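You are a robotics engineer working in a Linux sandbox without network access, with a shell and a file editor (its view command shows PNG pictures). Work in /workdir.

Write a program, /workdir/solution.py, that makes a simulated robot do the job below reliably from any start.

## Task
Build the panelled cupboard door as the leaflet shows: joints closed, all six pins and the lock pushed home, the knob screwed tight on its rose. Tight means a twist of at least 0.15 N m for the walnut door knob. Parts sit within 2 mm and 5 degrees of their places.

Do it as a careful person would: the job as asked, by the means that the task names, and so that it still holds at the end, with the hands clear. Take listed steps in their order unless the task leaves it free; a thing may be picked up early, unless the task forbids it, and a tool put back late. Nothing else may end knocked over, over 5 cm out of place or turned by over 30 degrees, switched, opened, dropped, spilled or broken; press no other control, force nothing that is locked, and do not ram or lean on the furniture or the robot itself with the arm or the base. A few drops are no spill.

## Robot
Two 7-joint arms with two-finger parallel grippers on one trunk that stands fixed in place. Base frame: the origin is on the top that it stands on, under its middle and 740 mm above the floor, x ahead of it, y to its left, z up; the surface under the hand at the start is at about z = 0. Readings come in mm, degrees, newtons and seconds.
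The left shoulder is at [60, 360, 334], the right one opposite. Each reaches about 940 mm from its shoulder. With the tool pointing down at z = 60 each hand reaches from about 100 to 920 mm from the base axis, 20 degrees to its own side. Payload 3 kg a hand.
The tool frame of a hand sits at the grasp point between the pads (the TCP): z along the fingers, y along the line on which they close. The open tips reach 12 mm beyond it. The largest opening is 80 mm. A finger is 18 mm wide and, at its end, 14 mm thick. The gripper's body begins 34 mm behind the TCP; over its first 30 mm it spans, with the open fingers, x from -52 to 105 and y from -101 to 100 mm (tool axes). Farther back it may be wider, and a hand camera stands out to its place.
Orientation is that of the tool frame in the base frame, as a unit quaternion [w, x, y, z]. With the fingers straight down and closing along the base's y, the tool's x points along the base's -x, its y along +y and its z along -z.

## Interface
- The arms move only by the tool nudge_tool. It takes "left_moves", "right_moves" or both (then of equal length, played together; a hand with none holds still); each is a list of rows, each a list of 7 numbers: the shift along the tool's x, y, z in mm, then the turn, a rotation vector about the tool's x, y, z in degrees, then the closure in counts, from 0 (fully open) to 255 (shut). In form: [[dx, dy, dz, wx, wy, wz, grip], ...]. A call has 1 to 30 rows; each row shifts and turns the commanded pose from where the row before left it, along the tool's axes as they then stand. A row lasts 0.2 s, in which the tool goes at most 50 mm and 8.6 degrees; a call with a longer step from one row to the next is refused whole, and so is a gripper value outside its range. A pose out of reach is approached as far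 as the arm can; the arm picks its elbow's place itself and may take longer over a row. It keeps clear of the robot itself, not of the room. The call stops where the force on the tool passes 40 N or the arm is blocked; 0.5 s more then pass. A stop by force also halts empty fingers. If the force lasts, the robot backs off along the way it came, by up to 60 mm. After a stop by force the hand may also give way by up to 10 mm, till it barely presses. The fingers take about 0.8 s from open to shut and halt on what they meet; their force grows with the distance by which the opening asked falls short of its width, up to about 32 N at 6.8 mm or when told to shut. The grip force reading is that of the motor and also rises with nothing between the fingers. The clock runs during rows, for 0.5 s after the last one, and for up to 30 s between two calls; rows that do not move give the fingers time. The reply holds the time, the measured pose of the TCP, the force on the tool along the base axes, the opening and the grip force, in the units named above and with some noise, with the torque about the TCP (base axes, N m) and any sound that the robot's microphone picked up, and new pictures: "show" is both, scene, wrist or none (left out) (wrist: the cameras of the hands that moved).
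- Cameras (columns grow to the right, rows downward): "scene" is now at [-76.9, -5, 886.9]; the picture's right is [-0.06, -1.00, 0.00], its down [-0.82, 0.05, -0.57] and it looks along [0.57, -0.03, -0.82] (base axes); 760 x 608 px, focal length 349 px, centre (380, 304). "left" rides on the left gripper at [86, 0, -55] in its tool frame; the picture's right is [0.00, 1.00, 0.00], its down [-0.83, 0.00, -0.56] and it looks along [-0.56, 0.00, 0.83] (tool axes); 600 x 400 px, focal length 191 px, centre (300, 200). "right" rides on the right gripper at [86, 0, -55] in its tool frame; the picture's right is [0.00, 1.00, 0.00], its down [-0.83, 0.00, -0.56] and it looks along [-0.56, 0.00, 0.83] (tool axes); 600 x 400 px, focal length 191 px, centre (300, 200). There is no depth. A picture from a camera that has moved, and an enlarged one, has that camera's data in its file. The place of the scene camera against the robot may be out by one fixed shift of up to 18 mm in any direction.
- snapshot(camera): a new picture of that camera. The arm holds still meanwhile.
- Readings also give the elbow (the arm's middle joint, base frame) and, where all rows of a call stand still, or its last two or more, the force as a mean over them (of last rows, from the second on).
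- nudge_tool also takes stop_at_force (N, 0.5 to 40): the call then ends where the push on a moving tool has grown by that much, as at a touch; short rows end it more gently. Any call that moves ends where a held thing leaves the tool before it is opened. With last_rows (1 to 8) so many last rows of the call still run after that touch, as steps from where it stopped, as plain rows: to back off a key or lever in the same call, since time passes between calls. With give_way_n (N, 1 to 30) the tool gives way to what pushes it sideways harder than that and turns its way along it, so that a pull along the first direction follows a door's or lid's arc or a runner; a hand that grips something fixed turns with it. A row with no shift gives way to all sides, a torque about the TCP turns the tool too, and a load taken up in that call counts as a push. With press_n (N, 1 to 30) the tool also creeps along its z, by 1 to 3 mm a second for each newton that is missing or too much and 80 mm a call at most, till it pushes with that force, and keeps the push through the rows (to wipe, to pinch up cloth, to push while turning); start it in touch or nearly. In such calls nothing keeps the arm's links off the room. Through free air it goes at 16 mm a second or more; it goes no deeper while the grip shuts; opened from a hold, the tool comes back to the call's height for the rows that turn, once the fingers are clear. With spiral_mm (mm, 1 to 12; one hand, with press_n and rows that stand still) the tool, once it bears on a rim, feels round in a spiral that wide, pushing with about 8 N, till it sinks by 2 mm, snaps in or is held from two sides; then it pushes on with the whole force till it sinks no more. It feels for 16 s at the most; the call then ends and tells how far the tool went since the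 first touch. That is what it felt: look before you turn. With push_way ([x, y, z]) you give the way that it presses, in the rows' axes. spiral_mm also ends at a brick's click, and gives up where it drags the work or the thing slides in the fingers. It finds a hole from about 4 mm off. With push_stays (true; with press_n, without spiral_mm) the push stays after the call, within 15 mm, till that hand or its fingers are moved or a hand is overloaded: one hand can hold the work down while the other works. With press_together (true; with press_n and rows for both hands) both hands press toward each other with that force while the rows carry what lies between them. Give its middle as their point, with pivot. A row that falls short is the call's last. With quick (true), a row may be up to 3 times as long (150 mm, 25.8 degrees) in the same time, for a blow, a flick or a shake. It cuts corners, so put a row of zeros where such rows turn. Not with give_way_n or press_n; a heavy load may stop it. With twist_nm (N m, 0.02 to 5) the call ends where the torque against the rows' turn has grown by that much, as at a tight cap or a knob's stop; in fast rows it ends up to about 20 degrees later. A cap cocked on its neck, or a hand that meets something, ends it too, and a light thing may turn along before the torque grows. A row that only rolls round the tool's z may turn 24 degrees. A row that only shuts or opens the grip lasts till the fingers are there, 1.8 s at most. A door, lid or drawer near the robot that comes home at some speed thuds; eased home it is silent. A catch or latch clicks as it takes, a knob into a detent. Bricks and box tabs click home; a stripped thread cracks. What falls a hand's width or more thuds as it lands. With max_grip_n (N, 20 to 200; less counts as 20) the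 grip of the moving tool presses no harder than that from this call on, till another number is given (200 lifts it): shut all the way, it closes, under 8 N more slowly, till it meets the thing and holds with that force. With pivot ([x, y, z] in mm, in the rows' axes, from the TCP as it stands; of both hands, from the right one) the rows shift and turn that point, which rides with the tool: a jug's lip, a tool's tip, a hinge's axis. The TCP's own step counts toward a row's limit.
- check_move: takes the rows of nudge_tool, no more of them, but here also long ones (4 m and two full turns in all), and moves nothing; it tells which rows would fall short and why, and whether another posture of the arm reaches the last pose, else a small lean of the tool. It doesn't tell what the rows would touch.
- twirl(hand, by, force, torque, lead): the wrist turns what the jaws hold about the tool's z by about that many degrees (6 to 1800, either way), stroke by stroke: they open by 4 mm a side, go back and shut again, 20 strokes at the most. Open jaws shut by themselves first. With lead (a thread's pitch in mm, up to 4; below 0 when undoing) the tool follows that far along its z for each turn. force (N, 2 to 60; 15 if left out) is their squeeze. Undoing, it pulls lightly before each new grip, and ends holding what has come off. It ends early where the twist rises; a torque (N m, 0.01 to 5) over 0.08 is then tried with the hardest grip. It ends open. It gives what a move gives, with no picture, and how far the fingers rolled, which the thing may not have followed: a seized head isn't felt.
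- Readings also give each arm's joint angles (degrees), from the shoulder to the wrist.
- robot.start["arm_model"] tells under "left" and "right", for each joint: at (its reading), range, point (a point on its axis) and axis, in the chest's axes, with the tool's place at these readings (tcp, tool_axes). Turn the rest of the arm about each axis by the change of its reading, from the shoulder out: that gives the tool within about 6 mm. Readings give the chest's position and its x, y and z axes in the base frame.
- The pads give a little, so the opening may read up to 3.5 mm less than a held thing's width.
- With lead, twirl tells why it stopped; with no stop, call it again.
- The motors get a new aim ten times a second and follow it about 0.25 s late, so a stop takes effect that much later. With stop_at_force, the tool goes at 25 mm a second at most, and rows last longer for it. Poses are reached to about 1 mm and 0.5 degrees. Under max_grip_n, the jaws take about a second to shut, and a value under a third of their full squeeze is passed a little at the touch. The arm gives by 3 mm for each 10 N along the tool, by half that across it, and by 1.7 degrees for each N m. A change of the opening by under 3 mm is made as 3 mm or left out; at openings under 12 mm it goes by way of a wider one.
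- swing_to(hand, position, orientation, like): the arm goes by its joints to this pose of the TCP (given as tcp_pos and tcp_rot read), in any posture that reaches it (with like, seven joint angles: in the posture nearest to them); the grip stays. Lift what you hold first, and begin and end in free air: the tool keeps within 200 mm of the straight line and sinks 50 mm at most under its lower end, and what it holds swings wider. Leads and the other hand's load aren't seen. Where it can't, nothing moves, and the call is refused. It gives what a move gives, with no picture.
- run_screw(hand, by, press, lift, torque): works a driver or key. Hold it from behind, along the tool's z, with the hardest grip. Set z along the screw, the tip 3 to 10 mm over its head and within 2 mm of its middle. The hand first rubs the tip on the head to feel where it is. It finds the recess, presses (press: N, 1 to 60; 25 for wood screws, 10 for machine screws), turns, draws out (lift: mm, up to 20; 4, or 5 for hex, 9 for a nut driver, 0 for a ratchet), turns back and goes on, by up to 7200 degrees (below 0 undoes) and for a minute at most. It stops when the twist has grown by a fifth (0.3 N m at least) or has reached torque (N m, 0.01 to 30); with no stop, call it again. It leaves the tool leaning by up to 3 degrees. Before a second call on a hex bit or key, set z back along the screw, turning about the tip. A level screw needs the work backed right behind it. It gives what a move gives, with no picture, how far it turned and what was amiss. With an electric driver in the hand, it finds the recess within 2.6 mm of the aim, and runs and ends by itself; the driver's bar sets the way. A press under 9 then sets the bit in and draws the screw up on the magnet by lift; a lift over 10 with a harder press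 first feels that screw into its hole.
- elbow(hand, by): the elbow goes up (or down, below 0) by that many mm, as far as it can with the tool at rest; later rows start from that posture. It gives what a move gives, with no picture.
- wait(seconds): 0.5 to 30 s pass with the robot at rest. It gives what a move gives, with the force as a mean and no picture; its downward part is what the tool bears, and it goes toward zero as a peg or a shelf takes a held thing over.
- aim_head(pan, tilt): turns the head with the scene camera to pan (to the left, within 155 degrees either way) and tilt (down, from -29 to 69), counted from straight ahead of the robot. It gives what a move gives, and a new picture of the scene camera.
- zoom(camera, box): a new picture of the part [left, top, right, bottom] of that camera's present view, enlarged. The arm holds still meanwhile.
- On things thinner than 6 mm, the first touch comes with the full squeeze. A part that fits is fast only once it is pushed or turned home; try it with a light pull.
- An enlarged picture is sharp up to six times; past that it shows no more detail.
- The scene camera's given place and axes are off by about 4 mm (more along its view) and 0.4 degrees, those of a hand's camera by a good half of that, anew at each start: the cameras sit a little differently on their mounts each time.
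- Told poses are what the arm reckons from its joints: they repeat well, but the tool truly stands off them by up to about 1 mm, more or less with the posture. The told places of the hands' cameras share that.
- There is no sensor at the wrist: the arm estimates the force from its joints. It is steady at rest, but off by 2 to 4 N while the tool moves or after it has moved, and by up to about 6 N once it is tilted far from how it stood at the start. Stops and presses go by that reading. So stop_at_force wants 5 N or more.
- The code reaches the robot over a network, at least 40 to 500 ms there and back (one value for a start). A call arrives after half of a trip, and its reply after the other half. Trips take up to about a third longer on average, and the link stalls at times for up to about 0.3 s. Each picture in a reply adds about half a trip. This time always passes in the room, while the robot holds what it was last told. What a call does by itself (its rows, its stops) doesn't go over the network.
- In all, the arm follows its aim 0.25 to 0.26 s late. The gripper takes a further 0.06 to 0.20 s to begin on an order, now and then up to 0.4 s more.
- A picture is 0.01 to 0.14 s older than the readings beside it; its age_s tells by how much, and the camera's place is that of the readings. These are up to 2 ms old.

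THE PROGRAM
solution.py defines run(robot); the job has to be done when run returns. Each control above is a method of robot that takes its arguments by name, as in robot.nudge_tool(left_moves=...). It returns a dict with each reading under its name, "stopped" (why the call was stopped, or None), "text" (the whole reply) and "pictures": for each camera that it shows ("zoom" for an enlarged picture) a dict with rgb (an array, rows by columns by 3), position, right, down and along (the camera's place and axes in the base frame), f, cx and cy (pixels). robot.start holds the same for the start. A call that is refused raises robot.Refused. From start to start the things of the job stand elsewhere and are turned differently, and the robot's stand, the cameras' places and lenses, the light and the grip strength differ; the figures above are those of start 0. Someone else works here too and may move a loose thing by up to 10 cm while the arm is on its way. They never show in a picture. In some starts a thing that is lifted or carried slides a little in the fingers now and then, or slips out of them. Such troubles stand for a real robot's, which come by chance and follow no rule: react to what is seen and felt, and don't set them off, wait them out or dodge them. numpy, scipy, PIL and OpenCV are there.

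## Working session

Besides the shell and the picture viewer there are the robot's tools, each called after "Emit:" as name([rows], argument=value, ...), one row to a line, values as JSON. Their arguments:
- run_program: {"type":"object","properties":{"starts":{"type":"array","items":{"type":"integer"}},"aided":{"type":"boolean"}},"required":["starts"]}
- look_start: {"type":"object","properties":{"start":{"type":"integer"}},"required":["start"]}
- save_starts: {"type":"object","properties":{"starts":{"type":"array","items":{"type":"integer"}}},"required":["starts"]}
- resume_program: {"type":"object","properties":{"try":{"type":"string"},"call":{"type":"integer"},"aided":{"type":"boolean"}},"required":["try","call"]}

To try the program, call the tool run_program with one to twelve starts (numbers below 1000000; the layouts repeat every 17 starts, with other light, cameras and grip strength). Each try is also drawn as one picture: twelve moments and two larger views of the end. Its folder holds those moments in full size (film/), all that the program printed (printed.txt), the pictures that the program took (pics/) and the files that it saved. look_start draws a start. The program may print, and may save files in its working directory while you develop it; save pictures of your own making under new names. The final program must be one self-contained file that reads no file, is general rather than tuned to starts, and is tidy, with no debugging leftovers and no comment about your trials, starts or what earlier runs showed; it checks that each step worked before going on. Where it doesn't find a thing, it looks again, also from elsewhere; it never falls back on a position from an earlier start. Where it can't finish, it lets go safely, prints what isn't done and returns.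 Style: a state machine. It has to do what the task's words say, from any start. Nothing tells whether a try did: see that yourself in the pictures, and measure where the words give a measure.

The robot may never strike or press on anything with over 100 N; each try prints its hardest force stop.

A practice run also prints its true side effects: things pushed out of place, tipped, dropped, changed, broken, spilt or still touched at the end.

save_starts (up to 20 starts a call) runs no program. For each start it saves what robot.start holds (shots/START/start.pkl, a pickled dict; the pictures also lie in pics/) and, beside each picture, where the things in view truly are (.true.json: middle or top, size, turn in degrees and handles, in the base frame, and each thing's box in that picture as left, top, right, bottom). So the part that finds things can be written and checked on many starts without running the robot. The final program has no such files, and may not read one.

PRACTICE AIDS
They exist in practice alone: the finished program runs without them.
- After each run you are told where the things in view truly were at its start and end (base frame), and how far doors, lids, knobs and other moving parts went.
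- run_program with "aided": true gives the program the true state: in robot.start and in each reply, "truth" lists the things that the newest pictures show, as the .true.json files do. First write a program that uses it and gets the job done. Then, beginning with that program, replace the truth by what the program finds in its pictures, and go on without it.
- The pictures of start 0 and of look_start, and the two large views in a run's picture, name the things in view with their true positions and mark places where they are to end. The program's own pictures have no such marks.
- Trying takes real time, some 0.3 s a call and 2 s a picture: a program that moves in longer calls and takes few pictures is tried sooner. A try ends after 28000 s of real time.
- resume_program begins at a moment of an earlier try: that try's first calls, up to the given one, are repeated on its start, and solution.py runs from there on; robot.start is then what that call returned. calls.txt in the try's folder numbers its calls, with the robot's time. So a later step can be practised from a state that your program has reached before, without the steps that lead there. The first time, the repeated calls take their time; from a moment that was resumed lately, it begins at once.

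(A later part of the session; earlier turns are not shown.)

```bash
cd /workdir && cat src/c_vision.py
```

```text
# ---------------------------------------------------------------------------
# Vision: shapes are searched for in a top view and then fitted to edges
# ---------------------------------------------------------------------------

CAMERA_MOUNT = Pose([86, 0, -55], np.array([[0, 1, 0], [-0.827, 0, -0.563], [-0.563, 0, 0.827]]).T)

# Brightness, yellowness and redness against the grey board, and how far they vary. Brass may glint.
MATERIALS = {"board": [((0.0, 0.0, 0.0), (0.7, 0.18, 0.1))],
             "paper": [((0.2, 0.2, 0.02), (0.6, 0.14, 0.06))],
             "oak": [((-0.1, 0.57, 0.105), (0.5, 0.1, 0.05))],
             "walnut": [((-0.5, 0.35, 0.2), (0.45, 0.11, 0.07))],
             "red": [((-0.6, 0.75, 0.6), (0.7, 0.3, 0.22))],
             "brass": [((-0.2, 0.85, 0.0), (0.9, 0.3, 0.06)), ((0.55, 0.3, -0.05), (0.18, 0.3, 0.08))]}
GOOD, FOUND = 0.85, 0.5  # support at which a search ends, and below which a fit is no find


def tint(rgb):
    """Logarithmic brightness, yellowness, and redness beyond that of brass."""
    r, g, b = np.moveaxis(np.log(rgb + 12), -1, 0)
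    yellow = (r + g) / 2 - b
    return np.stack([(r + g + b) / 3, yellow, r - g - 0.27 * yellow], axis=-1)


def likeness(tints, material, slack=1):
    distances = [length((tints - colour) / np.multiply(spread, slack)) for colour, spread in MATERIALS[material]]
    return np.exp(-0.5 * np.min(distances, axis=0) ** 2)


@dataclass
class Camera:
    """What is learnt about a camera: how it truly sits and how the board looks to it."""
    correction: Pose = field(default_factory=Pose)
    grey: tuple = (4.9, -0.04, -0.03)


def finger_solids(opening):
    """The two fingers as convex pieces in the tool frame."""
    half = opening / 2
    pad = box(span(9), (half, half + 14), (-9, 12.2))
    arm = np.vstack([rectangle(span(10), (half + 4, half + 17), -9), rectangle(span(11), (half + 10, half + 31), -34)])
    return [piece * [1, side, 1] for piece in (pad, arm) for side in (1, -1)]


class View:
    """A picture with its camera; `opening` is given for a hand's camera."""

    def __init__(self, picture, camera, opening=None):
        self.camera = camera
        self.told = Pose(picture["position"], np.array([picture["right"], picture["down"], picture["along"]]).T)
        self.focal, self.centre = picture["f"], np.array([picture["cx"], picture["cy"]]) - 0.5
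        self.rgb = cv2.GaussianBlur(np.asarray(picture["rgb"], np.float32)[..., :3], (0, 0), 0.8)
        self.floor = -np.inf  # what lies lower is sunk in something
        self.open = np.zeros(self.rgb.shape[:2], np.uint8)
        self.open[3:-3, 3:-3] = 1
        if opening is not None:
            self.open[max(0, int(self.centre[1] + 0.84 * self.focal)):] = 0
            hand = self.told @ CAMERA_MOUNT.inv
            self.hide([hand @ piece for piece in finger_solids(opening)])

    @property
    def pose(self):
        return self.told @ self.camera.correction

    def project(self, points):
        local = self.pose.inv @ points
        return self.centre + self.focal * local[..., :2] / np.maximum(local[..., 2:], 1.0)

    def rays(self, pixels):
        flat_rays = (pixels - self.centre) / self.focal
        return unit(np.concatenate([flat_rays, np.ones_like(flat_rays[..., :1])], axis=-1) @ self.pose.rot.T)

    def scale(self, point):
        """Pixels to the millimetre at a point."""
        return self.focal / max((self.pose.inv @ point)[2], 20.0)

    def mask(self, solids):
        mask = np.zeros(self.rgb.shape[:2], np.uint8)
        for solid in solids:
            pixels = np.clip(self.project(solid), -4000, 4000)
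            cv2.fillConvexPoly(mask, cv2.convexHull(np.round(pixels * 8).astype(np.int32)), 1, shift=3)
        return mask

    def hide(self, solids):
        self.open[cv2.dilate(self.mask(solids), np.ones((5, 5))) > 0] = 0

    def sees(self, pixels):
        return lookup(self.open, pixels, cv2.INTER_NEAREST) > 0

    def tints(self, points):
        """The tints at those of the points that are in sight."""
        pixels = self.project(points)
        return tint(lookup(self.rgb, pixels))[self.sees(pixels)]

    def balance(self, board_points):
        """Learn the board's grey; it is the least yellow thing at the points."""
        tints = self.tints(board_points)
        self.camera.grey = np.median(tints[tints[:, 1] < np.percentile(tints[:, 1], 10) + 0.15], axis=0)


def lookup(image, pixels, mode=cv2.INTER_LINEAR):
    """Values of an image at an array of pixel positions; zero outside it."""
    grid = np.clip(pixels, -9999, 9999).astype(np.float32).reshape(pixels.shape[0], -1, 2)
    return cv2.remap(image, grid[..., 0], grid[..., 1], mode).reshape(pixels.shape[:-1] + image.shape[2:])


def silhouette(view, shape, pose):
    """Points and tangents, in the part's frame, of the outline that a view has of it."""
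    points, tangents = [], []
    for solid in shape.solids:
        pixels = view.project(pose @ solid).astype(np.float32)
        hull = loop(solid[cv2.convexHull(pixels, clockwise=True, returnPoints=False)[:, 0]])
        steps = np.diff(hull, axis=0)
        counts = np.maximum(1, length(steps) // 1.5).astype(int)
        shares = np.concatenate([(np.arange(count) + 0.5) / count for count in counts])[:, None]
        points.append(np.repeat(hull[:-1], counts, axis=0) + shares * np.repeat(steps, counts, axis=0))
        tangents.append(np.repeat(unit(steps), counts, axis=0))
    points, tangents = np.vstack(points), np.vstack(tangents)
    pixels, normals = image_normals(view, pose, points, tangents)
    outer = lookup(view.mask([pose @ solid for solid in shape.solids]), pixels + 2 * normals, cv2.INTER_NEAREST) == 0
    return points[outer], tangents[outer]


def image_normals(view, pose, points, tangents):
    pixels = view.project(pose @ points)
    along = unit(view.project(pose @ (points + 0.1 * tangents)) - pixels)
    return pixels, along[:, ::-1] * [-1, 1]


@dataclass
class Edges:
    """Model points, each with the plane through the camera in which its edge was found."""
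    view: View
    points: np.ndarray
    planes: np.ndarray
    strength: np.ndarray

    def gaps(self, pose):
        return np.sum(self.planes * (pose @ self.points - self.view.pose.pos), axis=1)


def find_edges(view, shape, pose, reach):
    """Look for each visible edge of the shape within `reach` mm of where `pose` puts it."""
    points, tangents = shape.points, shape.tangents
    if angle_between(pose.axis, view.pose.pos - pose.pos) > 78:
        points, tangents = points[:0], tangents[:0]
    if shape.round:
        points, tangents = (np.vstack(pair) for pair in zip((points, tangents), silhouette(view, shape, pose)))
    if len(points) < 8:
        return None
    pixels, normals = image_normals(view, pose, points, tangents)
    seen = view.sees(pixels) & ((pose @ points)[:, 2] > view.floor)
    if seen.sum() < 8:
        return None
    points, pixels, normals = points[seen], pixels[seen], normals[seen]
    scale = view.scale(pose @ shape.middle)
    limit = max(2, int(reach * scale + 0.5))
    steps = np.arange(-limit - 4, limit + 5)
    across, along = normals[:, None] * steps[:, None], normals[:, None, ::-1] * [1, -1]
    profile = np.mean([lookup(view.rgb, pixels[:, None] + across + side * along) for side in (-1.2, 0, 1.2)], axis=0)
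    change = length(profile[:, 2:] - profile[:, :-2])
    before, here, after = change[:, 2:-4], change[:, 3:-3], change[:, 4:-2]
    inside, outside = tint(profile[:, 1:-7]), tint(profile[:, 7:-1])
    alike = likeness(inside - view.camera.grey, shape.material, (1.5, 2, 2.5))
    contrast = length((inside - outside) * [1, 2, 2])
    merit = (here >= before) * (here > after) * alike * contrast ** 2 / (contrast ** 2 + 0.2 ** 2)
    offsets = steps[4:-4]
    best = (np.arange(len(points)), np.argmax(merit * (here + 8) ** 0.5 * np.exp(-0.5 * (offsets / limit) ** 2), axis=1))
    bend = np.minimum(before[best] + after[best] - 2 * here[best], -1e-6)
    shift = offsets[best[1]] + np.clip(0.5 * (before[best] - after[best]) / bend, -0.5, 0.5)
    found = pixels + normals * shift[:, None]
    planes = unit(np.cross(view.rays(found - along[:, 0]), view.rays(found + along[:, 0])))
    return Edges(view, points, planes, merit[best])


@dataclass
class Fit:
    """A fitted pose and the share of the shape's visible edges that were found there."""
    shape: Shape
    pose: Pose
    support: float = 0.0
    edges: list = field(default_factory=list)
    examined: bool = False

    @property
    def toppled(self):
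        return self.pose.tilt > 45

    @property
    def evidence(self):
        return self.support ** 2 * sum(len(found.points) for found in self.edges)


def fit(views, shape, start, spread, reaches=(3, 3, 2, 1.2, 0.8), axes=np.eye(3)):
    """Fit a pose to the edges. `spread` says how far it may shift along and turn about `axes`."""
    pose, edges = start, []
    origin = start @ shape.middle
    for reach in reaches:
        edges = [found for found in (find_edges(view, shape, pose, reach) for view in views) if found]
        if not edges:
            return Fit(shape, pose)
        for _ in range(3):
            middle = pose @ shape.middle
            drift = np.r_[(middle - origin) @ axes, turn_of(pose.rot @ start.rot.T) @ axes]
            rows, targets = [np.diag(1 / np.array(spread, float))], [-drift / spread]
            for found in edges:
                gaps, noise = found.gaps(pose), 0.3 + 0.7 / found.view.scale(middle)
                weights = np.sqrt(found.strength / (1 + (gaps / max(0.4 * reach, noise)) ** 2) ** 2) / (2 * noise)
                levers = np.radians(np.cross(pose @ found.points - middle, found.planes))
                rows.append(np.hstack([found.planes @ axes, levers @ axes]) * weights[:, None])
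                targets.append(-gaps * weights)
            step = np.linalg.lstsq(np.vstack(rows), np.concatenate(targets), rcond=None)[0]
            rot = turn(axes @ step[3:]) @ pose.rot
            pose = Pose(middle + axes @ step[:3] - rot @ shape.middle, rot)
    hits = [(np.abs(found.gaps(pose)) < 0.3 + 0.7 / found.view.scale(pose.pos)) * np.minimum(found.strength / 0.4, 1)
            for found in edges]
    return Fit(shape, pose, float(np.concatenate(hits).mean()), edges)


def edge_layers(image):
    """Edge directions as doubled angles, of unit length where the edge is clear."""
    dx, dy = (np.atleast_3d(cv2.Sobel(image.astype(np.float32), cv2.CV_32F, *order)) / 8 for order in ((1, 0), (0, 1)))
    edges = np.sum((dx + 1j * dy) ** 2, axis=-1)
    return np.dstack([edges.real, edges.imag]) / (np.abs(edges)[..., None] + 0.06 ** 2)


def top_view(views, material, grid, pitch):
    """Edge directions and likeness to the material at a level grid of points."""
    tints, seen = np.zeros(grid.shape), np.zeros(grid.shape[:2], np.uint8)
    for view in views:
        pixels = view.project(grid)
        shown = view.sees(pixels)
        if shown.any():
            smooth = cv2.GaussianBlur(view.rgb, (0, 0), 0.3 * pitch * view.scale(grid.mean(axis=(0, 1))))
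            tints[shown], seen[shown] = tint(lookup(smooth, pixels)[shown]) - view.camera.grey, 1
    layers = np.dstack([edge_layers(tints * [1, 2, 2]), likeness(tints, material)])
    return cv2.GaussianBlur((layers * cv2.erode(seen, np.ones((3, 3)))[..., None]).astype(np.float32), (0, 0), 0.7)


def template(shape, pose, eye, pitch, half):
    """The layers of `top_view` as the shape alone would fill them; the grid lies at z = 0."""
    def painted(pieces):
        image = np.zeros((4 * half + 2, 4 * half + 2), np.uint8)
        for piece in (pose @ piece for piece in pieces):
            shadow = (eye + (piece - eye) * eye[2] / (eye[2] - piece[:, 2:]))[:, :2]
            cv2.fillConvexPoly(image, cv2.convexHull(np.round((shadow / pitch + half) * 16 + 4).astype(np.int32)), 255, shift=3)
        return cv2.resize(image, None, fx=0.5, fy=0.5, interpolation=cv2.INTER_AREA) / 255

    holes = painted(shape.holes if pose.tilt < 45 else [])
    inside = painted(shape.solids) * (1 - holes)
    top = inside if shape.round else painted([solid[solid[:, 2] == solid[:, 2].max()] for solid in shape.solids]) * (1 - holes)
    edges = edge_layers(0.1 * inside + 0.3 * top)
    around = cv2.dilate(inside, np.ones((9, 9))) - cv2.dilate(inside, np.ones((3, 3)))
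    return np.dstack([edges / length(edges).sum(), top / top.sum() - 0.5 * around / around.sum()]).astype(np.float32)


def search(views, shape, rest, frame, half, pitch):
    """Scores and poses of the shape, resting level with a frame and within `half` of it."""
    upright = rest.tilt < 45
    plane = frame.moved(UP * (shape.face if upright else shape.width / 2))
    margin, steps = int((shape.size + shape.height / 2) / pitch) + 4, int(half / pitch)
    line = np.arange(-steps - margin, steps + margin + 1) * pitch
    grid = np.dstack([*np.meshgrid(line, line), np.zeros((len(line), len(line)))])
    eye = views[0].pose.pos
    layers = top_view([view for view in views if length(view.pose.pos - eye) < 3], shape.material, plane @ grid, pitch)
    yaws = [0] if shape.round and upright else np.linspace(0, 360 if shape.round else 180, int(shape.size / pitch) + 2, endpoint=False)
    poses = [plane.inv @ frame @ flat(0, 0, 0, yaw) @ rest for yaw in yaws]
    scores = [cv2.matchTemplate(layers, template(shape, pose, plane.inv @ eye, pitch, margin), cv2.TM_CCORR) for pose in poses]
    best, which = np.max(scores, axis=0), np.argmax(scores, axis=0)
    window = int(max(shape.width / 2, 20) / pitch) | 1
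    return [(best[row, column], plane @ poses[which[row, column]].moved(grid[row + margin, column + margin]))
            for row, column in np.argwhere((best == cv2.dilate(best, np.ones((window, window)))) & (best > 0.25))]


def colour_share(views, shape, pose):
    """How much of the shape, placed at the pose, is in sight and has its material's colour."""
    middle = shape.cloud.mean(axis=0)
    points = pose @ (middle + 0.75 * (shape.cloud - middle))
    alike = [likeness(view.tints(points) - view.camera.grey, shape.material) for view in views]
    return float(np.concatenate(alike).sum() / max(sum(map(len, alike)), 0.7 * len(points)))


def stances(shape):
    """The ways in which a shape may rest: what shows of it, its pose, and variants with the same outline."""
    if shape in (BOARD, EASEL_FOOT):
        return [(shape, Pose(), [Pose()])]
    if shape is ROSE:
        return [(side, Pose(), [Pose()]) for side in (ROSE, ROSE_BACK)]
    if shape.round:
        ways = [Pose(), shape.turned(AHEAD * 180)]
        return [(PIN_HEAD, Pose(), ways[:1]) if shape is PIN else (shape, Pose(), ways), (shape, shape.on_side(), ways)]
    flips = [Pose(), HALF_TURN] if shape in (HANGING, CLOSING) else [Pose()]
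    leans = [0 * AHEAD, 12 * AHEAD, -12 * AHEAD, 12 * LEFT, -12 * LEFT]
    return [(shape, Pose(), [flip @ shape.turned(lean) for lean in leans for flip in flips])]


def same_place(shape, pose, other):
    """Whether a shape at a pose would be just another reading of a known thing."""
    offset = other.pose.inv @ pose @ shape.middle - other.shape.middle
    if shape.round or other.shape.round:
        return shape.round and other.shape.round and length(offset[:2]) < 0.5 * (shape.width + other.shape.width) + 4
    inside = np.all(np.abs(offset[:2]) < other.shape.corners[:, :2].max(axis=0))
    return inside and shape.material == other.shape.material and abs(wrap(4 * (pose.yaw - other.pose.yaw))) < 30


def locate(views, shape, frames, half, floors=(BOARD_Z,), wanted=1, known=(), spread=(8, 8, 4, 6, 6, 8)):
    """The best distinct fits of the shape within `half` of any of the frames, apart from the known things."""
    pitch = max(2 / max(view.scale(frames[0].pos) for view in views), shape.size / 45)
    reaches = max(pitch, 2) * np.array([2, 1.5, 1.5, 1, 0.6, 0.4])
    fits = []

    def taken(pose, things):
        return any(same_place(shape, pose, other) for other in things if other.support > GOOD)

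    for floor, (showing, rest, ways) in itertools.product(floors, stances(shape)):
        spots = [spot for frame in frames for spot in search(views, showing, rest, frame.levelled(floor), half, pitch)]
        spots = (pose for _, pose in sorted(spots, key=lambda spot: -spot[0]) if not taken(pose, [*known, *fits]))
        for spot in itertools.islice(spots, wanted + 5):
            for way in ways:
                one = fit(views, showing, spot @ way, spread, reaches)
                one.support *= min(1, colour_share(views, showing, one.pose) / 0.35) * (0.85 if one.toppled else 1)
                one.shape, one.support = shape, 0.0 if taken(one.pose, known) else one.support
                fits = distinct([*fits, one], wanted)
                if one.support > GOOD or one.support < 0.2:
                    break
            if len(fits) == wanted and fits[-1].support > GOOD:
                return fits
    return [one for one in fits if one.support > FOUND]


def distinct(fits, count):
    """The best of the fits that are not readings of one another."""
    kept = []
    for one in sorted(fits, key=lambda one: -one.support):
        if len(kept) < count and not any(same_place(one.shape, one.pose, other) for other in kept):
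            kept.append(one)
    return kept


def camera_correction(fits, start):
    """How a hand's camera truly sits, from fits of one level, unmoved part seen from several sides."""
    def misfit(x):
        pose, correction = flat(*x[6:8], start.pos[2], x[8]), twist(x[:6])
        gaps = [x[:3] / 3, x[3:6] / 0.4]
        for found in (found for one in fits for found in one.edges):
            local = (found.view.told @ correction).inv @ pose @ found.points
            gaps.append(np.sum(found.planes @ found.view.pose.rot * local, axis=1) * np.sqrt(found.strength))
        return np.concatenate(gaps)

    x = least_squares(misfit, np.r_[np.zeros(6), start.pos[:2], start.yaw], loss="soft_l1", f_scale=0.5).x
    return twist(x[:6]), flat(*x[6:8], start.pos[2], x[8])


def stripes(view, rail):
    """How unevenly the rail's side that faces the camera is lit from top to bottom; a groove shows so."""
    side = np.sign((rail.pose.inv @ view.pose.pos)[1])
    heights = np.linspace(3.5, 16.5, 27)
    face = box(np.linspace(-35, 35, 36), [side * rail.shape.width / 2], heights).reshape(36, 27, 3)
    profile = np.median(tint(lookup(view.rgb, view.project(rail.pose @ face)))[..., 0], axis=0)
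    return np.std(profile - np.polyval(np.polyfit(heights, profile, 1), heights))


def chamfer(view, pose):
    """How much the light on a rose's near rim differs from that on its face; its back has no chamfer."""
    face, rim = circle(11, ROSE.height), circle(13.2, ROSE.height)
    near = unit(rim * [1, 1, 0]) @ unit((pose.inv @ view.pose.pos) * [1, 1, 0]) > -0.3
    face, rim = (tint(lookup(view.rgb, view.project(pose @ ring[near])))[:, 0] for ring in (face, rim))
    return np.median(np.abs(rim - face))


def along_slot(views, pose):
    """An upright lock's pose, turned the short way until its x axis runs along the dark key slot."""
    angles, radii = np.radians(np.arange(180)), np.r_[-3:-1:5j, 1:3:5j]
    face = np.dstack([np.outer(np.cos(angles), radii), np.outer(np.sin(angles), radii), np.full((180, 10), LOCK.height)])
    light = sum(tint(lookup(view.rgb, view.project(pose @ face)))[..., 0].mean(axis=1) for view in views)
    return pose @ flat(0, 0, 0, np.degrees(np.angle(-light @ np.exp(2j * angles))) / 2)
```

```bash
cd /workdir && cat src/d_arm.py src/e_bench.py
```

```text
# ---------------------------------------------------------------------------
# The arms
# ---------------------------------------------------------------------------

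FULL_OPENING = 80.0
TIP = 12.2
PAD = 9.0  # half the width of a finger
UPPER_ARM, FOREARM = 327.0, 393.0
TOUCH_N, FIRM_N = 6.0, 25.0
HOME_JOINTS = [-18, -27, 0, 148, 0, 58, -18]


class Setback(Exception):
    """A step did not work out; the state machine recovers and tries again."""


def hand_boxes(opening):
    """The bulk of a hand in the tool frame: the two pads first, then the fingers, body, camera and wrist."""
    half = opening / 2
    pad = box(span(PAD), (half, half + 14), (-9, TIP))
    return [pad, pad * [1, -1, 1], box(span(10.5), span(half + 24), (-21, -9)),
            box(span(11), span(half + 31), (-34, -21)), box(span(32), span(102), (-110, -34)),
            box(span(52), span(55), (-90, -46)), box((0, 95), span(55), (-90, -49)),
            box((0, 108), span(55), (-90, -66)), box(span(60), span(60), (-300, -90))]


def zoom_box(view, points):
    """The box of the picture's proportions that holds the points."""
    pixels, size = view.project(points), np.array(view.rgb.shape[1::-1])
    low, high = np.clip(pixels.min(axis=0), 0, size), np.clip(pixels.max(axis=0), 0, size)
    extent = size * max(*(high - low) / size, 1 / 6)
    corner = np.clip((low + high - extent) / 2, 0, size - extent)
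    return [int(value) for value in (*corner, *(corner + extent))]


def heading(hand):
    return Pose(rot=hand.rot @ FINGERS_DOWN).yaw


class Arm:
    """One arm with its gripper and camera. Every move starts from the measured pose."""

    def __init__(self, robot, side, readings):
        self.robot, self.side, self.readings = robot, side, readings
        self.sign = 1 if side == "left" else -1
        self.shoulder = np.array([60.0, 360.0 * self.sign, 334.0])
        self.home = tool(420, 480 * self.sign, 300)
        self.closure = 0
        self.camera = Camera()
        self.full_view = View(robot.start["pictures"][side], Camera())

    @property
    def pose(self):
        w, x, y, z = self.readings[f"{self.side}_tcp_rot"]
        return Pose(self.readings[f"{self.side}_tcp_pos"], Rotation.from_quat([x, y, z, w]).as_matrix())

    @property
    def opening(self):
        return self.readings[f"{self.side}_gripper_width"]

    def holds(self, width):
        return abs(self.opening - width + 1) < 3 and self.readings[f"{self.side}_gripper_force"] > 8

    def easy_heading(self, point):
        """The hand's heading above a point with the wrist in the middle of its range."""
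        x, y, _ = point - self.shoulder
        return np.degrees(np.arctan2(y, x)) - 45 * self.sign

    def roll(self, pose):
        """How far the wrist is turned from the middle of its range; near the ends its joint tells which."""
        roll = wrap(heading(pose) - self.easy_heading(pose.pos))
        now = self.sign * (self.readings[f"{self.side}_joint angles"][6] + 45)
        return now + wrap(roll - now) if abs(roll) > 160 else roll

    def wrist(self, pose):
        behind = pose.pos - 207 * pose.axis
        inward = (self.shoulder - behind) * [1, 1, 0]
        return behind + 88 * unit(inward - inward @ pose.axis * pose.axis)

    def forearm(self, pose):
        """Points from the wrist to the raised elbow."""
        wrist = self.wrist(pose)
        line, stretch = unit(self.shoulder - wrist), length(self.shoulder - wrist)
        along = (FOREARM ** 2 - UPPER_ARM ** 2 + stretch ** 2) / (2 * stretch)
        return np.linspace(wrist, wrist + along * line + max(0, FOREARM ** 2 - along ** 2) ** 0.5 * unit(UP - line[2] * line), 6)

    def strain(self, pose):
        """Zero for an easy pose, infinite for one out of reach."""
        stretch, roll = length(self.wrist(pose) - self.shoulder), abs(self.roll(pose))
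        if not 238 < stretch < 712 or roll > 158:
            return np.inf
        return max(0, stretch - 660, 290 - stretch) / 50 + max(0, roll - 120) / 40

    def path(self, start, goal, step, turn_step):
        """Poses on a line or, if the way is long, an arc round the shoulder. The hand turns the way it has room for."""
        ends = np.array([complex(*(pose.pos - self.shoulder)[:2]) for pose in (start, goal)])
        yaws = np.array([self.easy_heading(pose.pos) + self.roll(pose) for pose in (start, goal)])
        if abs(wrap(yaws[1] - yaws[0])) < 5 and abs(ends[1] - ends[0]) < 30:
            yaws[1] = yaws[0] + wrap(yaws[1] - yaws[0])
        leans = [turn_of(pose.rot @ FINGERS_DOWN @ turn(-UP * yaw)) for pose, yaw in zip((start, goal), yaws)]
        far = np.hypot(abs(np.log(ends[1] / ends[0])) * abs(ends).max(), goal.pos[2] - start.pos[2])
        count = int(np.ceil(max(far / step, (abs(yaws[1] - yaws[0]) + length(leans[1] - leans[0])) / turn_step, 1)))
        spots = np.linspace(start.pos, goal.pos, count + 1)
        if abs(ends[1] - ends[0]) > 100:
            arc = np.exp(np.linspace(*np.log(ends), count + 1))
            spots[:, :2] = self.shoulder[:2] + np.c_[arc.real, arc.imag]
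        turns = zip(np.linspace(*leans, count + 1), np.linspace(*yaws, count + 1))
        return [Pose(spot, turn(lean) @ turn(UP * yaw) @ FINGERS_DOWN) for spot, (lean, yaw) in zip(spots, turns)][1:]

    def rows(self, goals, step, turn_step, pause):
        """Rows through the goals, with `pause` still rows at each so that no corner is cut."""
        poses = [self.pose]
        for goal in goals:
            poses += self.path(poses[-1], goal, step, turn_step) + [goal] * pause
        changes = (a.inv @ b for a, b in zip(poses[:-1], poses[1:]))
        return [[*change.pos.tolist(), *turn_of(change.rot).tolist(), self.closure] for change in changes]

    def send(self, rows, **options):
        """Play rows; returns why they were stopped, if they were."""
        for first in range(0, len(rows), 30):
            self.readings.update(self.robot.nudge_tool(**{f"{self.side}_moves": rows[first:first + 30]}, **options))
            if self.readings["stopped"]:
                break
        return self.readings["stopped"]

    def reaches(self, *goals):
        try:
            return "fall short" not in self.robot.check_move(**{f"{self.side}_moves": self.rows(goals, 160, 60, 0)})["text"]
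        except self.robot.Refused:
            return False

    def move(self, *goals, step=40, touch=None):
        """Go through the goals. With `touch` (N) stop at a contact; returns whether there was one."""
        stop = self.send(self.rows(goals, step, 8, 1), **({"stop_at_force": touch} if touch else {}))
        if stop and not (touch and "as much as was asked" in stop):
            raise Setback(stop)
        miss = self.pose.inv @ goals[-1]
        if not touch and (length(miss.pos) > 10 or length(turn_of(miss.rot)) > 5):
            raise Setback(f"the {self.side} arm fell short of its goal")
        return bool(stop)

    def feel(self, goal, way, touch=TOUCH_N, beyond=5.0):
        """Go along `way` to a touch near the goal, slowly at the last; returns how far short of it that came."""
        far = (goal.pos - self.pose.pos) @ way > 9
        if not (far and self.move(goal.moved(-6 * way), step=5, touch=touch)):
            self.move(goal.moved(beyond * way), step=1.5, touch=touch)
        return (goal.pos - self.pose.pos) @ way

    def grip(self, opening):
        closure = int(np.clip(round(255 * (1 - opening / FULL_OPENING)), 0, 255))
        if closure != self.closure or abs(self.opening - opening) > 2:
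            self.closure = closure
            self.send([[0] * 6 + [closure]])

    def untwist(self):
        """At home, undo the twist that the upper arm gathers on its ways."""
        if abs(self.readings[f"{self.side}_joint angles"][2]) > 30:
            place, rot = (list(self.readings[f"{self.side}_tcp_{key}"]) for key in ("pos", "rot"))
            self.readings.update(self.robot.swing_to(hand=self.side, position=place, orientation=rot, like=HOME_JOINTS))

    def would_show(self, pose, points):
        """Whether the camera would have the points in sight, in front of the fingers."""
        self.full_view.told = pose @ CAMERA_MOUNT
        pixels, fingers = self.full_view.project(points), self.full_view.project(pose @ [PAD, 0, TIP])
        return np.all((pixels > 10) & (pixels < [2 * fingers[0] - 10, fingers[1]]))

    def look(self, points):
        """An enlarged picture of the points."""
        self.full_view.told = self.pose @ CAMERA_MOUNT
        reply = self.robot.zoom(camera=self.side, box=zoom_box(self.full_view, points))
        return View(reply["pictures"]["zoom"], self.camera, self.opening)


# ---------------------------------------------------------------------------
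# The bench: what is where, how it can be taken and where there is room
# ---------------------------------------------------------------------------

SAFE_Z = 54.0  # above everything that stands on the board
PLAY = 7.0  # the jaws open this much wider than a part
EASEL = Pose([110, 0, 0], turn(LEFT * -30)) @ box([0], np.linspace(-225, 225, 31), np.linspace(0, 315, 22))


def floors(shape, near=BOARD_Z):
    """The heights at which a part may rest, the nearest first."""
    return sorted({0, BOARD_Z, STORED_AT.get(shape, BOARD_Z), 18, 24, DOOR_Z}, key=lambda floor: abs(floor - near))


def on_peg(rose):
    return abs(rose.pos[2] - STORED_AT[ROSE]) < 3


@dataclass
class Hold:
    """A way to take a part: the hand's pose, the part's once the jaws have shut, and what speaks against it."""
    cost: float
    hand: Pose
    part: Pose
    width: float
    grounded: bool = False  # the fingertips go down to what the part rests on

    @property
    def grip(self):
        return self.part.inv @ self.hand


def posed(shape, pose, rot):
    """The pose with another rotation about the shape's middle."""
    return Pose(pose @ shape.middle - rot @ shape.middle, rot)


def wood_holds(shape, pose):
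    """Across the part, in its middle or beside it, with the hand upright or leaning."""
    across = pose.rot[:, 0 if shape is CLOSING else 1]
    level = unit(across * [1, 1, 0])
    righted = turn(unit(np.cross(across, level)) * angle_between(across, level)) @ pose.rot
    part = posed(shape, pose, turn(UP * pose.yaw) if pose.tilt < 3 else righted)
    frame = part @ flat(0, 0, GRIP_HEIGHT.get(shape, 15), 90 * (shape is CLOSING))
    for offset, yaw, tilt in itertools.product((0, 17, -17, 28, -28), (0, 180), (0, 20, -20)):
        yield Hold(abs(offset) / 30 + abs(tilt) / 15, frame @ tool(offset, 0, 0, yaw, tilt), part, shape.width)


def upright_holds(shape, pose):
    part = posed(shape, pose, turn(UP * pose.yaw))
    grounded = shape is ROSE and not on_peg(part)
    for yaw in range(0, 360, 15 if shape is LOCK else 30):
        yield Hold(0, part @ tool(0, 0, TIP if grounded else GRIP_HEIGHT[shape], yaw), part, shape.width, grounded)


def toppled_holds(shape, pose):
    """Across a toppled part with a corner of the pads, so that the hand can tilt it up; or else by its ends."""
    inverted = pose.tilt > 150
    ground = (pose @ shape.corners)[:, 2].min()
    for yaw in range(0, 180, 45) if inverted else [np.degrees(np.arctan2(*pose.axis[1::-1]))]:
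        part = posed(shape, pose, turn(UP * yaw) @ turn(LEFT * (180 if inverted else pose.tilt)))
        for height, way, tilt in itertools.product(WAISTS[shape], (0, 180), (0, 20, 31, -40, -51)):
            hand, waist = tool(0, 0, 0, yaw + way, tilt), part @ [0, 0, height]
            corner = waist - UP * min(waist[2] - ground, shape.width / 2)
            yield Hold(0.2 * abs(height - WAISTS[shape][0]) + abs(tilt) / 100,
                       hand.moved(corner - hand @ [PAD * np.sign(tilt), 0, TIP]), part, shape.width, True)
        for offset, way in itertools.product(() if inverted else (0, 4, -4, 7, -7), span(90)):
            hand = tool(*(part @ shape.middle)[:2], ground + TIP, yaw + way) @ Pose(AHEAD * offset)
            yield Hold(2 + abs(offset) / 4, hand, part, shape.height, True)


def holds(thing):
    ways = wood_holds if not thing.shape.round else toppled_holds if thing.toppled else upright_holds
    return ways(thing.shape, thing.pose)


def attitudes(thing):
    """How a part may be put aside: righted or, failing that, still toppled. A rose is let go on edge, to fall over."""
    shape = thing.shape
    if not thing.toppled:
        return [Pose()]
    return [shape.on_side(74).moved(UP * 34), shape.turned(AHEAD * 180)] if shape is ROSE else [Pose(), shape.on_side()]


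class Bench:
    """The door's frame, the easel, the places of the parts and the parts that still lie about."""

    def __init__(self):
        self.door = None
        self.easel = np.zeros((0, 3))
        self.places = leaflet()
        self.loose = []
        self.refuted = []

    @property
    def board(self):
        return self.door @ BOARD_IN_DOOR

    def place_of(self, shape):
        return next(place for place in self.places if place.shape is shape)

    def built(self):
        return [Fit(place.shape, self.door @ place.at, 1.0) for place in self.places if place.at]

    def obstacles(self, but=None):
        if not self.door:
            return self.easel
        things = [Fit(shape, self.door @ pose) for shape, pose in FIXTURES] + self.built() + self.loose
        return np.vstack([self.easel] + [thing.pose @ thing.shape.bulk for thing in things if thing is not but])

    def on_board(self, points, margin=0.0):
        return np.all(np.abs(self.board.inv @ points)[:, :2] < BOARD.corners[:, :2].max(axis=0) + margin, axis=1)

    def headroom(self, points):
        """How high the lowest of the points is above the board or the table."""
        return np.min(points[:, 2] - BOARD_Z * self.on_board(points, 12))

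    def clearance(self, arm, hand, boxes, obstacles):
        """How far the hand keeps from the obstacles, its body from the ground and the forearm from the easel."""
        forearm = length(self.easel[:, None] - arm.forearm(hand)).min(initial=np.inf) - 85
        body = self.headroom(hand @ np.vstack(boxes[3:])) if self.door else np.inf
        return min(gap(obstacles[length(obstacles - hand.pos) < 330], hand, boxes), body, forearm)

    def blockers(self, place, but=None):
        return [thing for thing in self.loose
                if thing is not but and gap(thing.pose @ thing.shape.bulk, self.door, place.room) < 0]

    def neighbours(self, thing):
        """The loose things that leave no room for a finger beside a thing, the nearest first."""
        def distance(other):
            return gap(other.pose @ other.shape.bulk, thing.pose, [thing.shape.corners])

        return sorted((other for other in self.loose if other is not thing and distance(other) < 22), key=distance)

    def spots(self, thing):
        """Poses on the board, in the door's frame, that leave room all round and to work in; nearest first."""
        shape, now = thing.shape, self.door.inv @ thing.pose
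        obstacles = self.obstacles(thing)
        rooms = [one for place in self.places if not place.done or place.shape is CLOSING for one in place.room]
        poses = [flat(x, y, BOARD_Z, yaw) for x in range(-20, 261, 20) for y in range(-400, 401, 25)
                 for yaw in ((0,) if shape.round else (0, 90))]
        room = 50 if thing.toppled else 26
        for pose in sorted(poses, key=lambda pose: length(pose.pos - now.pos) + 0.5 * length(pose.pos - BOARD_IN_DOOR.pos)):
            if (length(pose.pos - now.pos) > 40 and self.on_board(self.door @ pose @ shape.corners, -8).all()
                    and gap(pose @ shape.bulk, Pose(), rooms) > 12 and gap(obstacles, self.door @ pose, [shape.corners]) > room):
                yield pose

    def shoves(self, thing):
        """Short shifts over the board that bring a thing no nearer to any other."""
        obstacles, outline = self.obstacles(thing), [thing.shape.corners]
        least = min(gap(obstacles, thing.pose, outline) - 1, 4)
        for far, yaw in itertools.product((15, 30, 45, 60), range(0, 360, 45)):
            shift = turn(UP * (thing.pose.yaw + yaw)) @ AHEAD * far
            if (self.on_board(grown(thing.pose.pos[None] + shift, 20)).all()
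                    and all(gap(obstacles, thing.pose.moved(share * shift), outline) > least for share in (0.25, 0.5, 0.75, 1))):
                yield shift

    def take_stock(self, views):
        """Find the parts that are not yet built in."""
        zones = [self.board @ flat(x, y) for x in span(125) for y in (-375, -125, 125, 375)]
        self.loose = []
        for shape, wanted in Counter(place.shape for place in self.places if not place.at).items():
            known = self.built() + self.loose + [thing for thing in self.refuted if thing.shape is shape]
            self.loose += locate(views, shape, zones, 130, (STORED_AT.get(shape, BOARD_Z),), wanted, known)
```

```bash
cd /workdir && sed -n 1,350p src/f_job.py
```

```text
# ---------------------------------------------------------------------------
# The state machine
# ---------------------------------------------------------------------------

MAX_STEPS = 100  # for each place
BOARD_SPREAD = (30, 30, 20, 0.5, 0.5, 8)
WIDE_REACHES = (6, 5, 4, 3, 2, 1.2, 0.8)
POKES = np.vstack([np.zeros(3), circle(1.1, 0, count=6), circle(2.2, 0, count=12)])
KNOB_TWIST, KNOB_LEAD = 0.25, 0.8


class State(Enum):
    FIND_BOARD = auto()
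    CALIBRATE = auto()
    SURVEY = auto()
    CHOOSE = auto()
    LOOK_AROUND = auto()
    MAKE_ROOM = auto()
    EXAMINE = auto()
    GRASP = auto()
    CARRY = auto()
    SET_DOWN = auto()
    INSPECT = auto()
    GUIDE = auto()
    PUSH = auto()
    PRESS = auto()
    TURN_LOCK = auto()
    SCREW = auto()
    CLOSE_UP = auto()
    SQUARE_UP = auto()
    RECOVER = auto()
    FINISH = auto()
    END = auto()


@dataclass
class Errand:
    """A loose thing that is to be brought to one of some poses in the door's frame."""
    thing: Fit
    goals: list = ()
    place: Place = None  # none if it is only put aside or back
    hold: Hold = None  # while it is held
    returning: bool = False


@dataclass
class Course:
    """Hand poses for an arm to go through, and what they are to bring about."""
    cost: float
    hands: list
    opening: float
    hold: Hold = None
    goal: Pose = None
    arm: Arm = None


def hover(hand, shape, turned=0.0):
    """The pose above a hand's pose from which a part is examined."""
    return tool(*hand.pos[:2], 105 if shape.round else 135, heading(hand) + turned)


class Builder:
    """Each state is a method that does one step, checks it and returns the next state."""

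    def __init__(self, robot):
        readings = dict(robot.start)
        self.robot, self.bench, self.scene = robot, Bench(), Camera()
        self.arms = [Arm(robot, side, readings) for side in ("left", "right")]
        self.calibrated = self.closed = self.square = False
        self.overview = self.place = self.errand = self.course = self.trouble = None

    def run(self):
        state, steps = State.FIND_BOARD, Counter()
        while state is not State.END:
            steps[self.place] += 1
            if steps[self.place] > MAX_STEPS and not self.holding():
                state = State.FINISH
            try:
                state = getattr(self, state.name.lower())()
            except (Setback, self.robot.Refused) as trouble:
                self.trouble = trouble
                state = State.END if state is State.FINISH else State.RECOVER
        missing = [place.name for place in self.bench.places if not place.done] + ["squaring up"] * (not self.square)
        print(f"Not done: {', '.join(missing)} (last trouble: {self.trouble})." if missing else "The door is built.")

    # -- Moving and looking ---------------------------------------------------

    def holding(self):
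        return bool(self.errand and self.errand.hold and self.arm.holds(self.errand.hold.width))

    def travel(self, goal):
        """Go to the goal, or above it if it is low, by the lowest clear way; returns whether there is one."""
        arm, obstacles, boxes = self.arm, self.bench.obstacles(), hand_boxes(self.arm.opening)
        if self.holding():
            boxes.append(self.errand.hold.grip.inv @ self.errand.thing.shape.corners)

        def above(pose, floor):
            return pose.moved(UP * max(0, floor - (pose @ np.vstack(boxes))[:, 2].min()))

        def clear(pose):
            return self.bench.clearance(arm, pose, boxes, obstacles) > 5

        start, goal = arm.pose, above(goal, SAFE_Z)
        for extra in (0, 18, 45, 90, 160, 240):
            rise, end = (above(pose, SAFE_Z + extra) for pose in (start, goal))
            way = [rise] * bool(rise.pos[2] > start.pos[2] + 1) + [end] + [goal] * bool(end.pos[2] > goal.pos[2] + 1 and clear(goal))
            if all(map(clear, arm.path(rise, end, 30, 15))) and arm.reaches(*way):
                arm.move(*way, step=20 if self.holding() else 40)
                return True
        return False

    def go_above(self, goal):
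        if not self.travel(goal):
            raise Setback(f"no clear way for the {self.arm.side} arm")

    def go_home(self):
        if length(self.arm.pose.pos - self.arm.home.pos) > 10:
            self.go_above(self.arm.home)
            self.arm.untwist()

    def use(self, arm):
        """Only one arm is out at a time."""
        if arm is not self.arm:
            self.go_home()
            self.arm = arm

    def best(self, courses, but=None, arms=None):
        """The easiest of the courses that an arm can run with clear fingers, if there is one."""
        obstacles, rated = self.bench.obstacles(but), []
        for arm, course in itertools.product(arms or self.arms, courses):
            rolls = [arm.roll(hand) for hand in (arm.pose, *course.hands)]
            cost = course.cost + sum(map(arm.strain, course.hands)) + np.abs(np.diff(rolls)).sum() / 240 + 0.3 * (arm is not self.arm)
            if cost < np.inf:
                room = min(self.bench.clearance(arm, hand, hand_boxes(course.opening), obstacles) for hand in course.hands)
                if room > 1.5:
                    rated.append(replace(course, cost=cost + max(0, 7 - room) / 3, arm=arm))
        for course in sorted(rated, key=lambda course: course.cost)[:20]:
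            if course.arm is not self.arm:
                self.go_home()
            if course.arm.reaches(*(pose for hand in course.hands for pose in (hand.moved(UP * 50), hand, hand.moved(UP * 50)))):
                return course
        return None

    def approach(self, hands, opening, arms=None):
        """Bring a hand above the easiest of some poses and return that pose."""
        course = self.best([Course(0, [hand.moved(UP * 35)], opening) for hand in hands], arms=arms)
        if not course:
            raise Setback("a pose is out of reach")
        self.use(course.arm)
        hand = course.hands[0].moved(-UP * 35)
        self.go_above(hand)
        self.arm.grip(opening)
        return hand

    def descend(self, hand):
        level = hand.at_height((hand.pos[2] + self.arm.pose.pos[2]) / 2)
        if self.arm.move(level, hand, step=5, touch=TOUCH_N + 2) and self.arm.pose.pos[2] > hand.pos[2] + 2.5:
            raise Setback("the fingers met something on their way down")

    def observe(self, wish, shown, framed):
        """A picture of the `framed` points from about the wished hand pose, with the `shown` ones in sight."""
        arm, eye, options = self.arm, wish @ CAMERA_MOUNT.pos, []
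        shifts = np.vstack([np.outer((0, 30, 60, 110), UP), circle(40, 0, count=8), circle(80, 40, count=8)])
        for shift, yaw, tilt in itertools.product(shifts, range(-150, 181, 30), (0, 20, -20)):
            rot = tool(0, 0, 0, heading(wish) + yaw, tilt).rot
            hand = Pose(eye + shift - rot @ CAMERA_MOUNT.pos, rot)
            options.append((length(shift) / 40 + abs(yaw) / 60 + abs(tilt) / 15 + arm.strain(hand), hand))
        obstacles, boxes = self.bench.obstacles(), hand_boxes(arm.opening)
        usable = (hand for cost, hand in sorted(options, key=lambda option: option[0])
                  if cost < np.inf and arm.would_show(hand, shown) and self.bench.clearance(arm, hand, boxes, obstacles) > 8)
        if not any(self.travel(hand) for hand in itertools.islice(usable, 15)):
            raise Setback("no place to look from")
        return arm.look(framed)

    def tiles(self, board):
        """The two halves of the board, enlarged by the scene camera."""
        boxes = (zoom_box(self.overview, board @ rectangle(span(255), (-20 * side, 520 * side), 10)) for side in (1, -1))
        return [View(self.robot.zoom(camera="scene", box=one)["pictures"]["zoom"], self.scene) for one in boxes]

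    def find_stile(self, view, stile):
        expected = self.bench.door @ stile.at
        seen = fit([view], stile.shape, expected, (4, 4, 1.5, 0.5, 0.5, 2), WIDE_REACHES)
        if seen.support < 0.6:
            seen = max([seen, *locate([view], stile.shape, [expected], 30)], key=lambda one: one.support)
        if seen.support < FOUND or abs(wrap(seen.pose.yaw - expected.yaw)) > 20:
            raise Setback(f"the {stile.name} is not where it was")
        return seen.pose.levelled(seen.pose.pos[2])

    def align(self, view, shape):
        """Take the door's frame from one of its stiles in a hand's picture."""
        stile = self.bench.place_of(shape)
        for thing in self.bench.built():
            if thing.shape.round:
                view.hide([thing.pose @ solid for solid in thing.shape.solids])
        self.bench.door = self.find_stile(view, stile) @ stile.at.inv

    def stile_under(self, place):
        return CLOSING if place.shape.round and place.home.pos[0] > 62 else HANGING

    # -- Finding things -------------------------------------------------------

    def find_board(self):
        """Find the board, which way round it lies, and the easel."""
        bench = self.bench
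        for arm in self.arms:
            self.use(arm)
        self.go_home()
        for gaze in (None, (0, 55), (25, 50), (-25, 50)):
            if gaze:
                self.robot.aim_head(pan=gaze[0], tilt=gaze[1])
            self.overview = View(self.robot.snapshot(camera="scene")["pictures"]["scene"], self.scene)
            boards = locate([self.overview], BOARD, [flat(500, 0)], 400, (0,), spread=BOARD_SPREAD)
            if boards:
                break
        else:
            raise Setback("the kit board is not in sight")
        tiles = self.tiles(boards[0].pose)
        board = fit(tiles, BOARD, boards[0].pose, BOARD_SPREAD, WIDE_REACHES[:5]).pose
        tiles[0].balance(board @ BOARD.cloud)
        self.register(board, board.levelled(0))
        doors = [board.levelled(0) @ way @ BOARD_IN_DOOR.inv for way in (Pose(), HALF_TURN)]
        bench.door = max(doors, key=lambda door: sum(fit(tiles, shape, door @ pose, (2,) * 6).support for shape, pose in FIXTURES[:2]))
        feet = locate([self.overview], EASEL_FOOT, [bench.door @ flat(-250, 0)], 250, (0,), spread=(30, 30, 1, 0.5, 0.5, 8))
        easels = [foot.pose if abs(wrap(foot.pose.yaw - bench.door.yaw)) < 90 else foot.pose @ HALF_TURN for foot in feet]
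        # If the easel cannot be made out, all the room behind the board is left to it.
        bench.easel = np.vstack([pose @ EASEL for pose in easels or [bench.door @ flat(-185, y) for y in span(120)]])
        return State.SURVEY if self.calibrated else State.CALIBRATE

    def register(self, seen, true):
        """Correct the scene camera so that it sees the board where it truly is."""
        self.scene.correction = self.overview.told.inv @ true @ seen.inv @ self.overview.pose

    def calibrate(self):
        """Learn how each hand's camera sits by looking at the hanging stile from four sides."""
        bench, board = self.bench, self.bench.board
        for arm in self.arms:
            self.use(arm)
            stile, fits = bench.door @ flat(0, 0, BOARD_Z), []
            for roll, height in ((135, 170), (45, 110), (-45, 170), (-135, 110)):
                spot = stile @ [40, 0, height - BOARD_Z]
                view = self.observe(tool(*spot, arm.easy_heading(spot) + roll * arm.sign),
                                    stile.pos[None], stile @ grown(HANGING.corners, 20 if fits else 50))
                if not fits:
                    view.balance(stile @ box(range(30, 110, 10), range(-100, 101, 10), [0]))
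                fits += [one for one in locate([view], HANGING, [stile], 45) if abs(wrap(one.pose.yaw - stile.yaw)) < 20]
                stile = fits[-1].pose.levelled(BOARD_Z) if fits else stile
            if len(fits) < 3:
                raise Setback(f"the {arm.side} camera did not make out the hanging stile")
            for _ in range(2):
                arm.camera.correction, stile = camera_correction(fits, stile)
                fits = [fit([one.edges[0].view], HANGING, stile, (2, 2, 2, 1, 1, 1)) for one in fits]
            bench.door = stile.at_height(0)
        self.register(board, bench.board)
        self.calibrated = True
        return State.FIND_BOARD

    def survey(self):
        """With the arms out of the way, see where the loose parts are."""
        self.go_home()
        tiles = self.tiles(self.bench.board)
        self.bench.take_stock(tiles)
        return State.CHOOSE

    def look_around(self):
        """The scene camera has missed a part: search the board and its surroundings with the hands' cameras."""
        bench, shape = self.bench, self.place.shape
        last = self.errand.thing.pose if self.errand else bench.board
        zones = [bench.board @ flat(x, y) for x in (-150, 0, 150) for y in (-400, -200, 0, 200, 400)]
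        for zone in sorted(zones, key=lambda zone: length(zone.pos - last.pos)):
            arm = min(self.arms, key=lambda arm: abs(length(zone.pos - arm.shoulder) - 560) + 100 * (arm is not self.arm))
            self.use(arm)
            area = zone @ grown(np.zeros((1, 3)), 90 + shape.size)
            view = self.observe(tool(*zone.pos[:2], 200, arm.easy_heading(zone.pos)), zone @ grown(np.zeros((1, 3)), 60), area)
            things = locate([view], shape, [zone], 110, floors(shape), known=bench.built() + bench.refuted)
            if things:
                bench.loose += things
                return State.CHOOSE
        bench.refuted = []
        raise Setback(f"the {self.place.name} is nowhere to be seen")

    # -- Bringing a part to its place -----------------------------------------

    def plan(self, errand, arms=None, pose=None):
        """The best way to take a thing, were it at `pose`, and bring it to one of the goals (or just to take it)."""
        thing, shape, courses = replace(errand.thing, pose=pose or errand.thing.pose), errand.thing.shape, []
        if errand.place and thing.toppled and shape is not PIN:
            return None
        for hold in holds(thing):
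            first, opening = hold.hand.moved(UP * 4 * hold.grounded), hold.width + PLAY
            for goal in errand.goals:
                last = (self.bench.door @ goal @ hold.grip).moved(-UP * 3 * (shape in STORED_AT and goal.pos[2] > 15))
                if last.axis[2] < -0.2:
                    cost = hold.cost + 0.5 * shape.round * abs((goal @ hold.grip).rot[0, 1])
                    courses.append(Course(cost, [first, last], opening, hold, goal))
            courses += [] if errand.goals else [Course(hold.cost, [first], opening, hold)]
        return self.best(courses, errand.thing, arms)

    def take_on(self, errand):
        """Make the errand the present one; returns whether there is a way to do it."""
        self.errand, self.course = errand, self.plan(errand)
        return bool(self.course)

    def choose(self):
        """Decide what the leaflet's next place needs."""
        bench = self.bench
        self.place = place = next((place for place in bench.places if not place.done), None)
        if not self.closed and (not place or place.shape is PIN):
            return State.CLOSE_UP
        if not place:
            return State.SQUARE_UP
        if place.at:
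            return State.INSPECT
        things = [thing for thing in bench.loose if thing.shape is place.shape]
        if not things:
            return State.LOOK_AROUND
        if any(not bench.blockers(place, thing) and self.take_on(Errand(thing, place.goals, place)) for thing in things):
            return State.EXAMINE
        self.errand = Errand((bench.blockers(place, things[0]) or things)[0])
        return State.MAKE_ROOM

    def put_aside(self, thing):
        """Take on putting a thing where there is room: righted, or else so that it can be righted from there."""
        spots, ways = list(itertools.islice(self.bench.spots(thing), 0, 80, 4)), attitudes(thing)
        for attitude, spot in itertools.product(ways, spots):
            turned = [spot @ flat(0, 0, 0, yaw) for yaw in range(0, 360, 45 if thing.shape.round else 180)]
            righted, goals = ([pose @ way for pose in turned] for way in (ways[0], attitude))
            if attitude is not ways[0]:
                goals = [goal for goal in goals if self.plan(Errand(thing, righted[::2]), pose=self.bench.door @ goal)]
            if goals and self.take_on(Errand(thing, goals)):
                return True
        return False

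    def make_room(self):
        """Put a thing aside that is in the way or lies awkwardly; if no finger fits beside it, move a neighbour or shove it."""
        thing = self.errand.thing
        if self.plan(Errand(thing)) and self.put_aside(thing):
            return State.EXAMINE
        if not thing.examined:
            hands = [tool(*thing.pose.pos[:2], 105, yaw) for yaw in range(0, 360, 45)]
            self.look_closely(thing, self.approach(hands, 40))
            return State.CHOOSE
        if any(self.plan(Errand(other)) and self.put_aside(other) for other in self.bench.neighbours(thing)):
            return State.EXAMINE
        for shift in [] if thing.shape.round else self.bench.shoves(thing):
            if self.plan(Errand(thing), pose=thing.pose.moved(shift * (1 - 6 / length(shift)))):
                return self.shove(thing, shift)
        raise Setback("a part lies where it cannot be taken")
```

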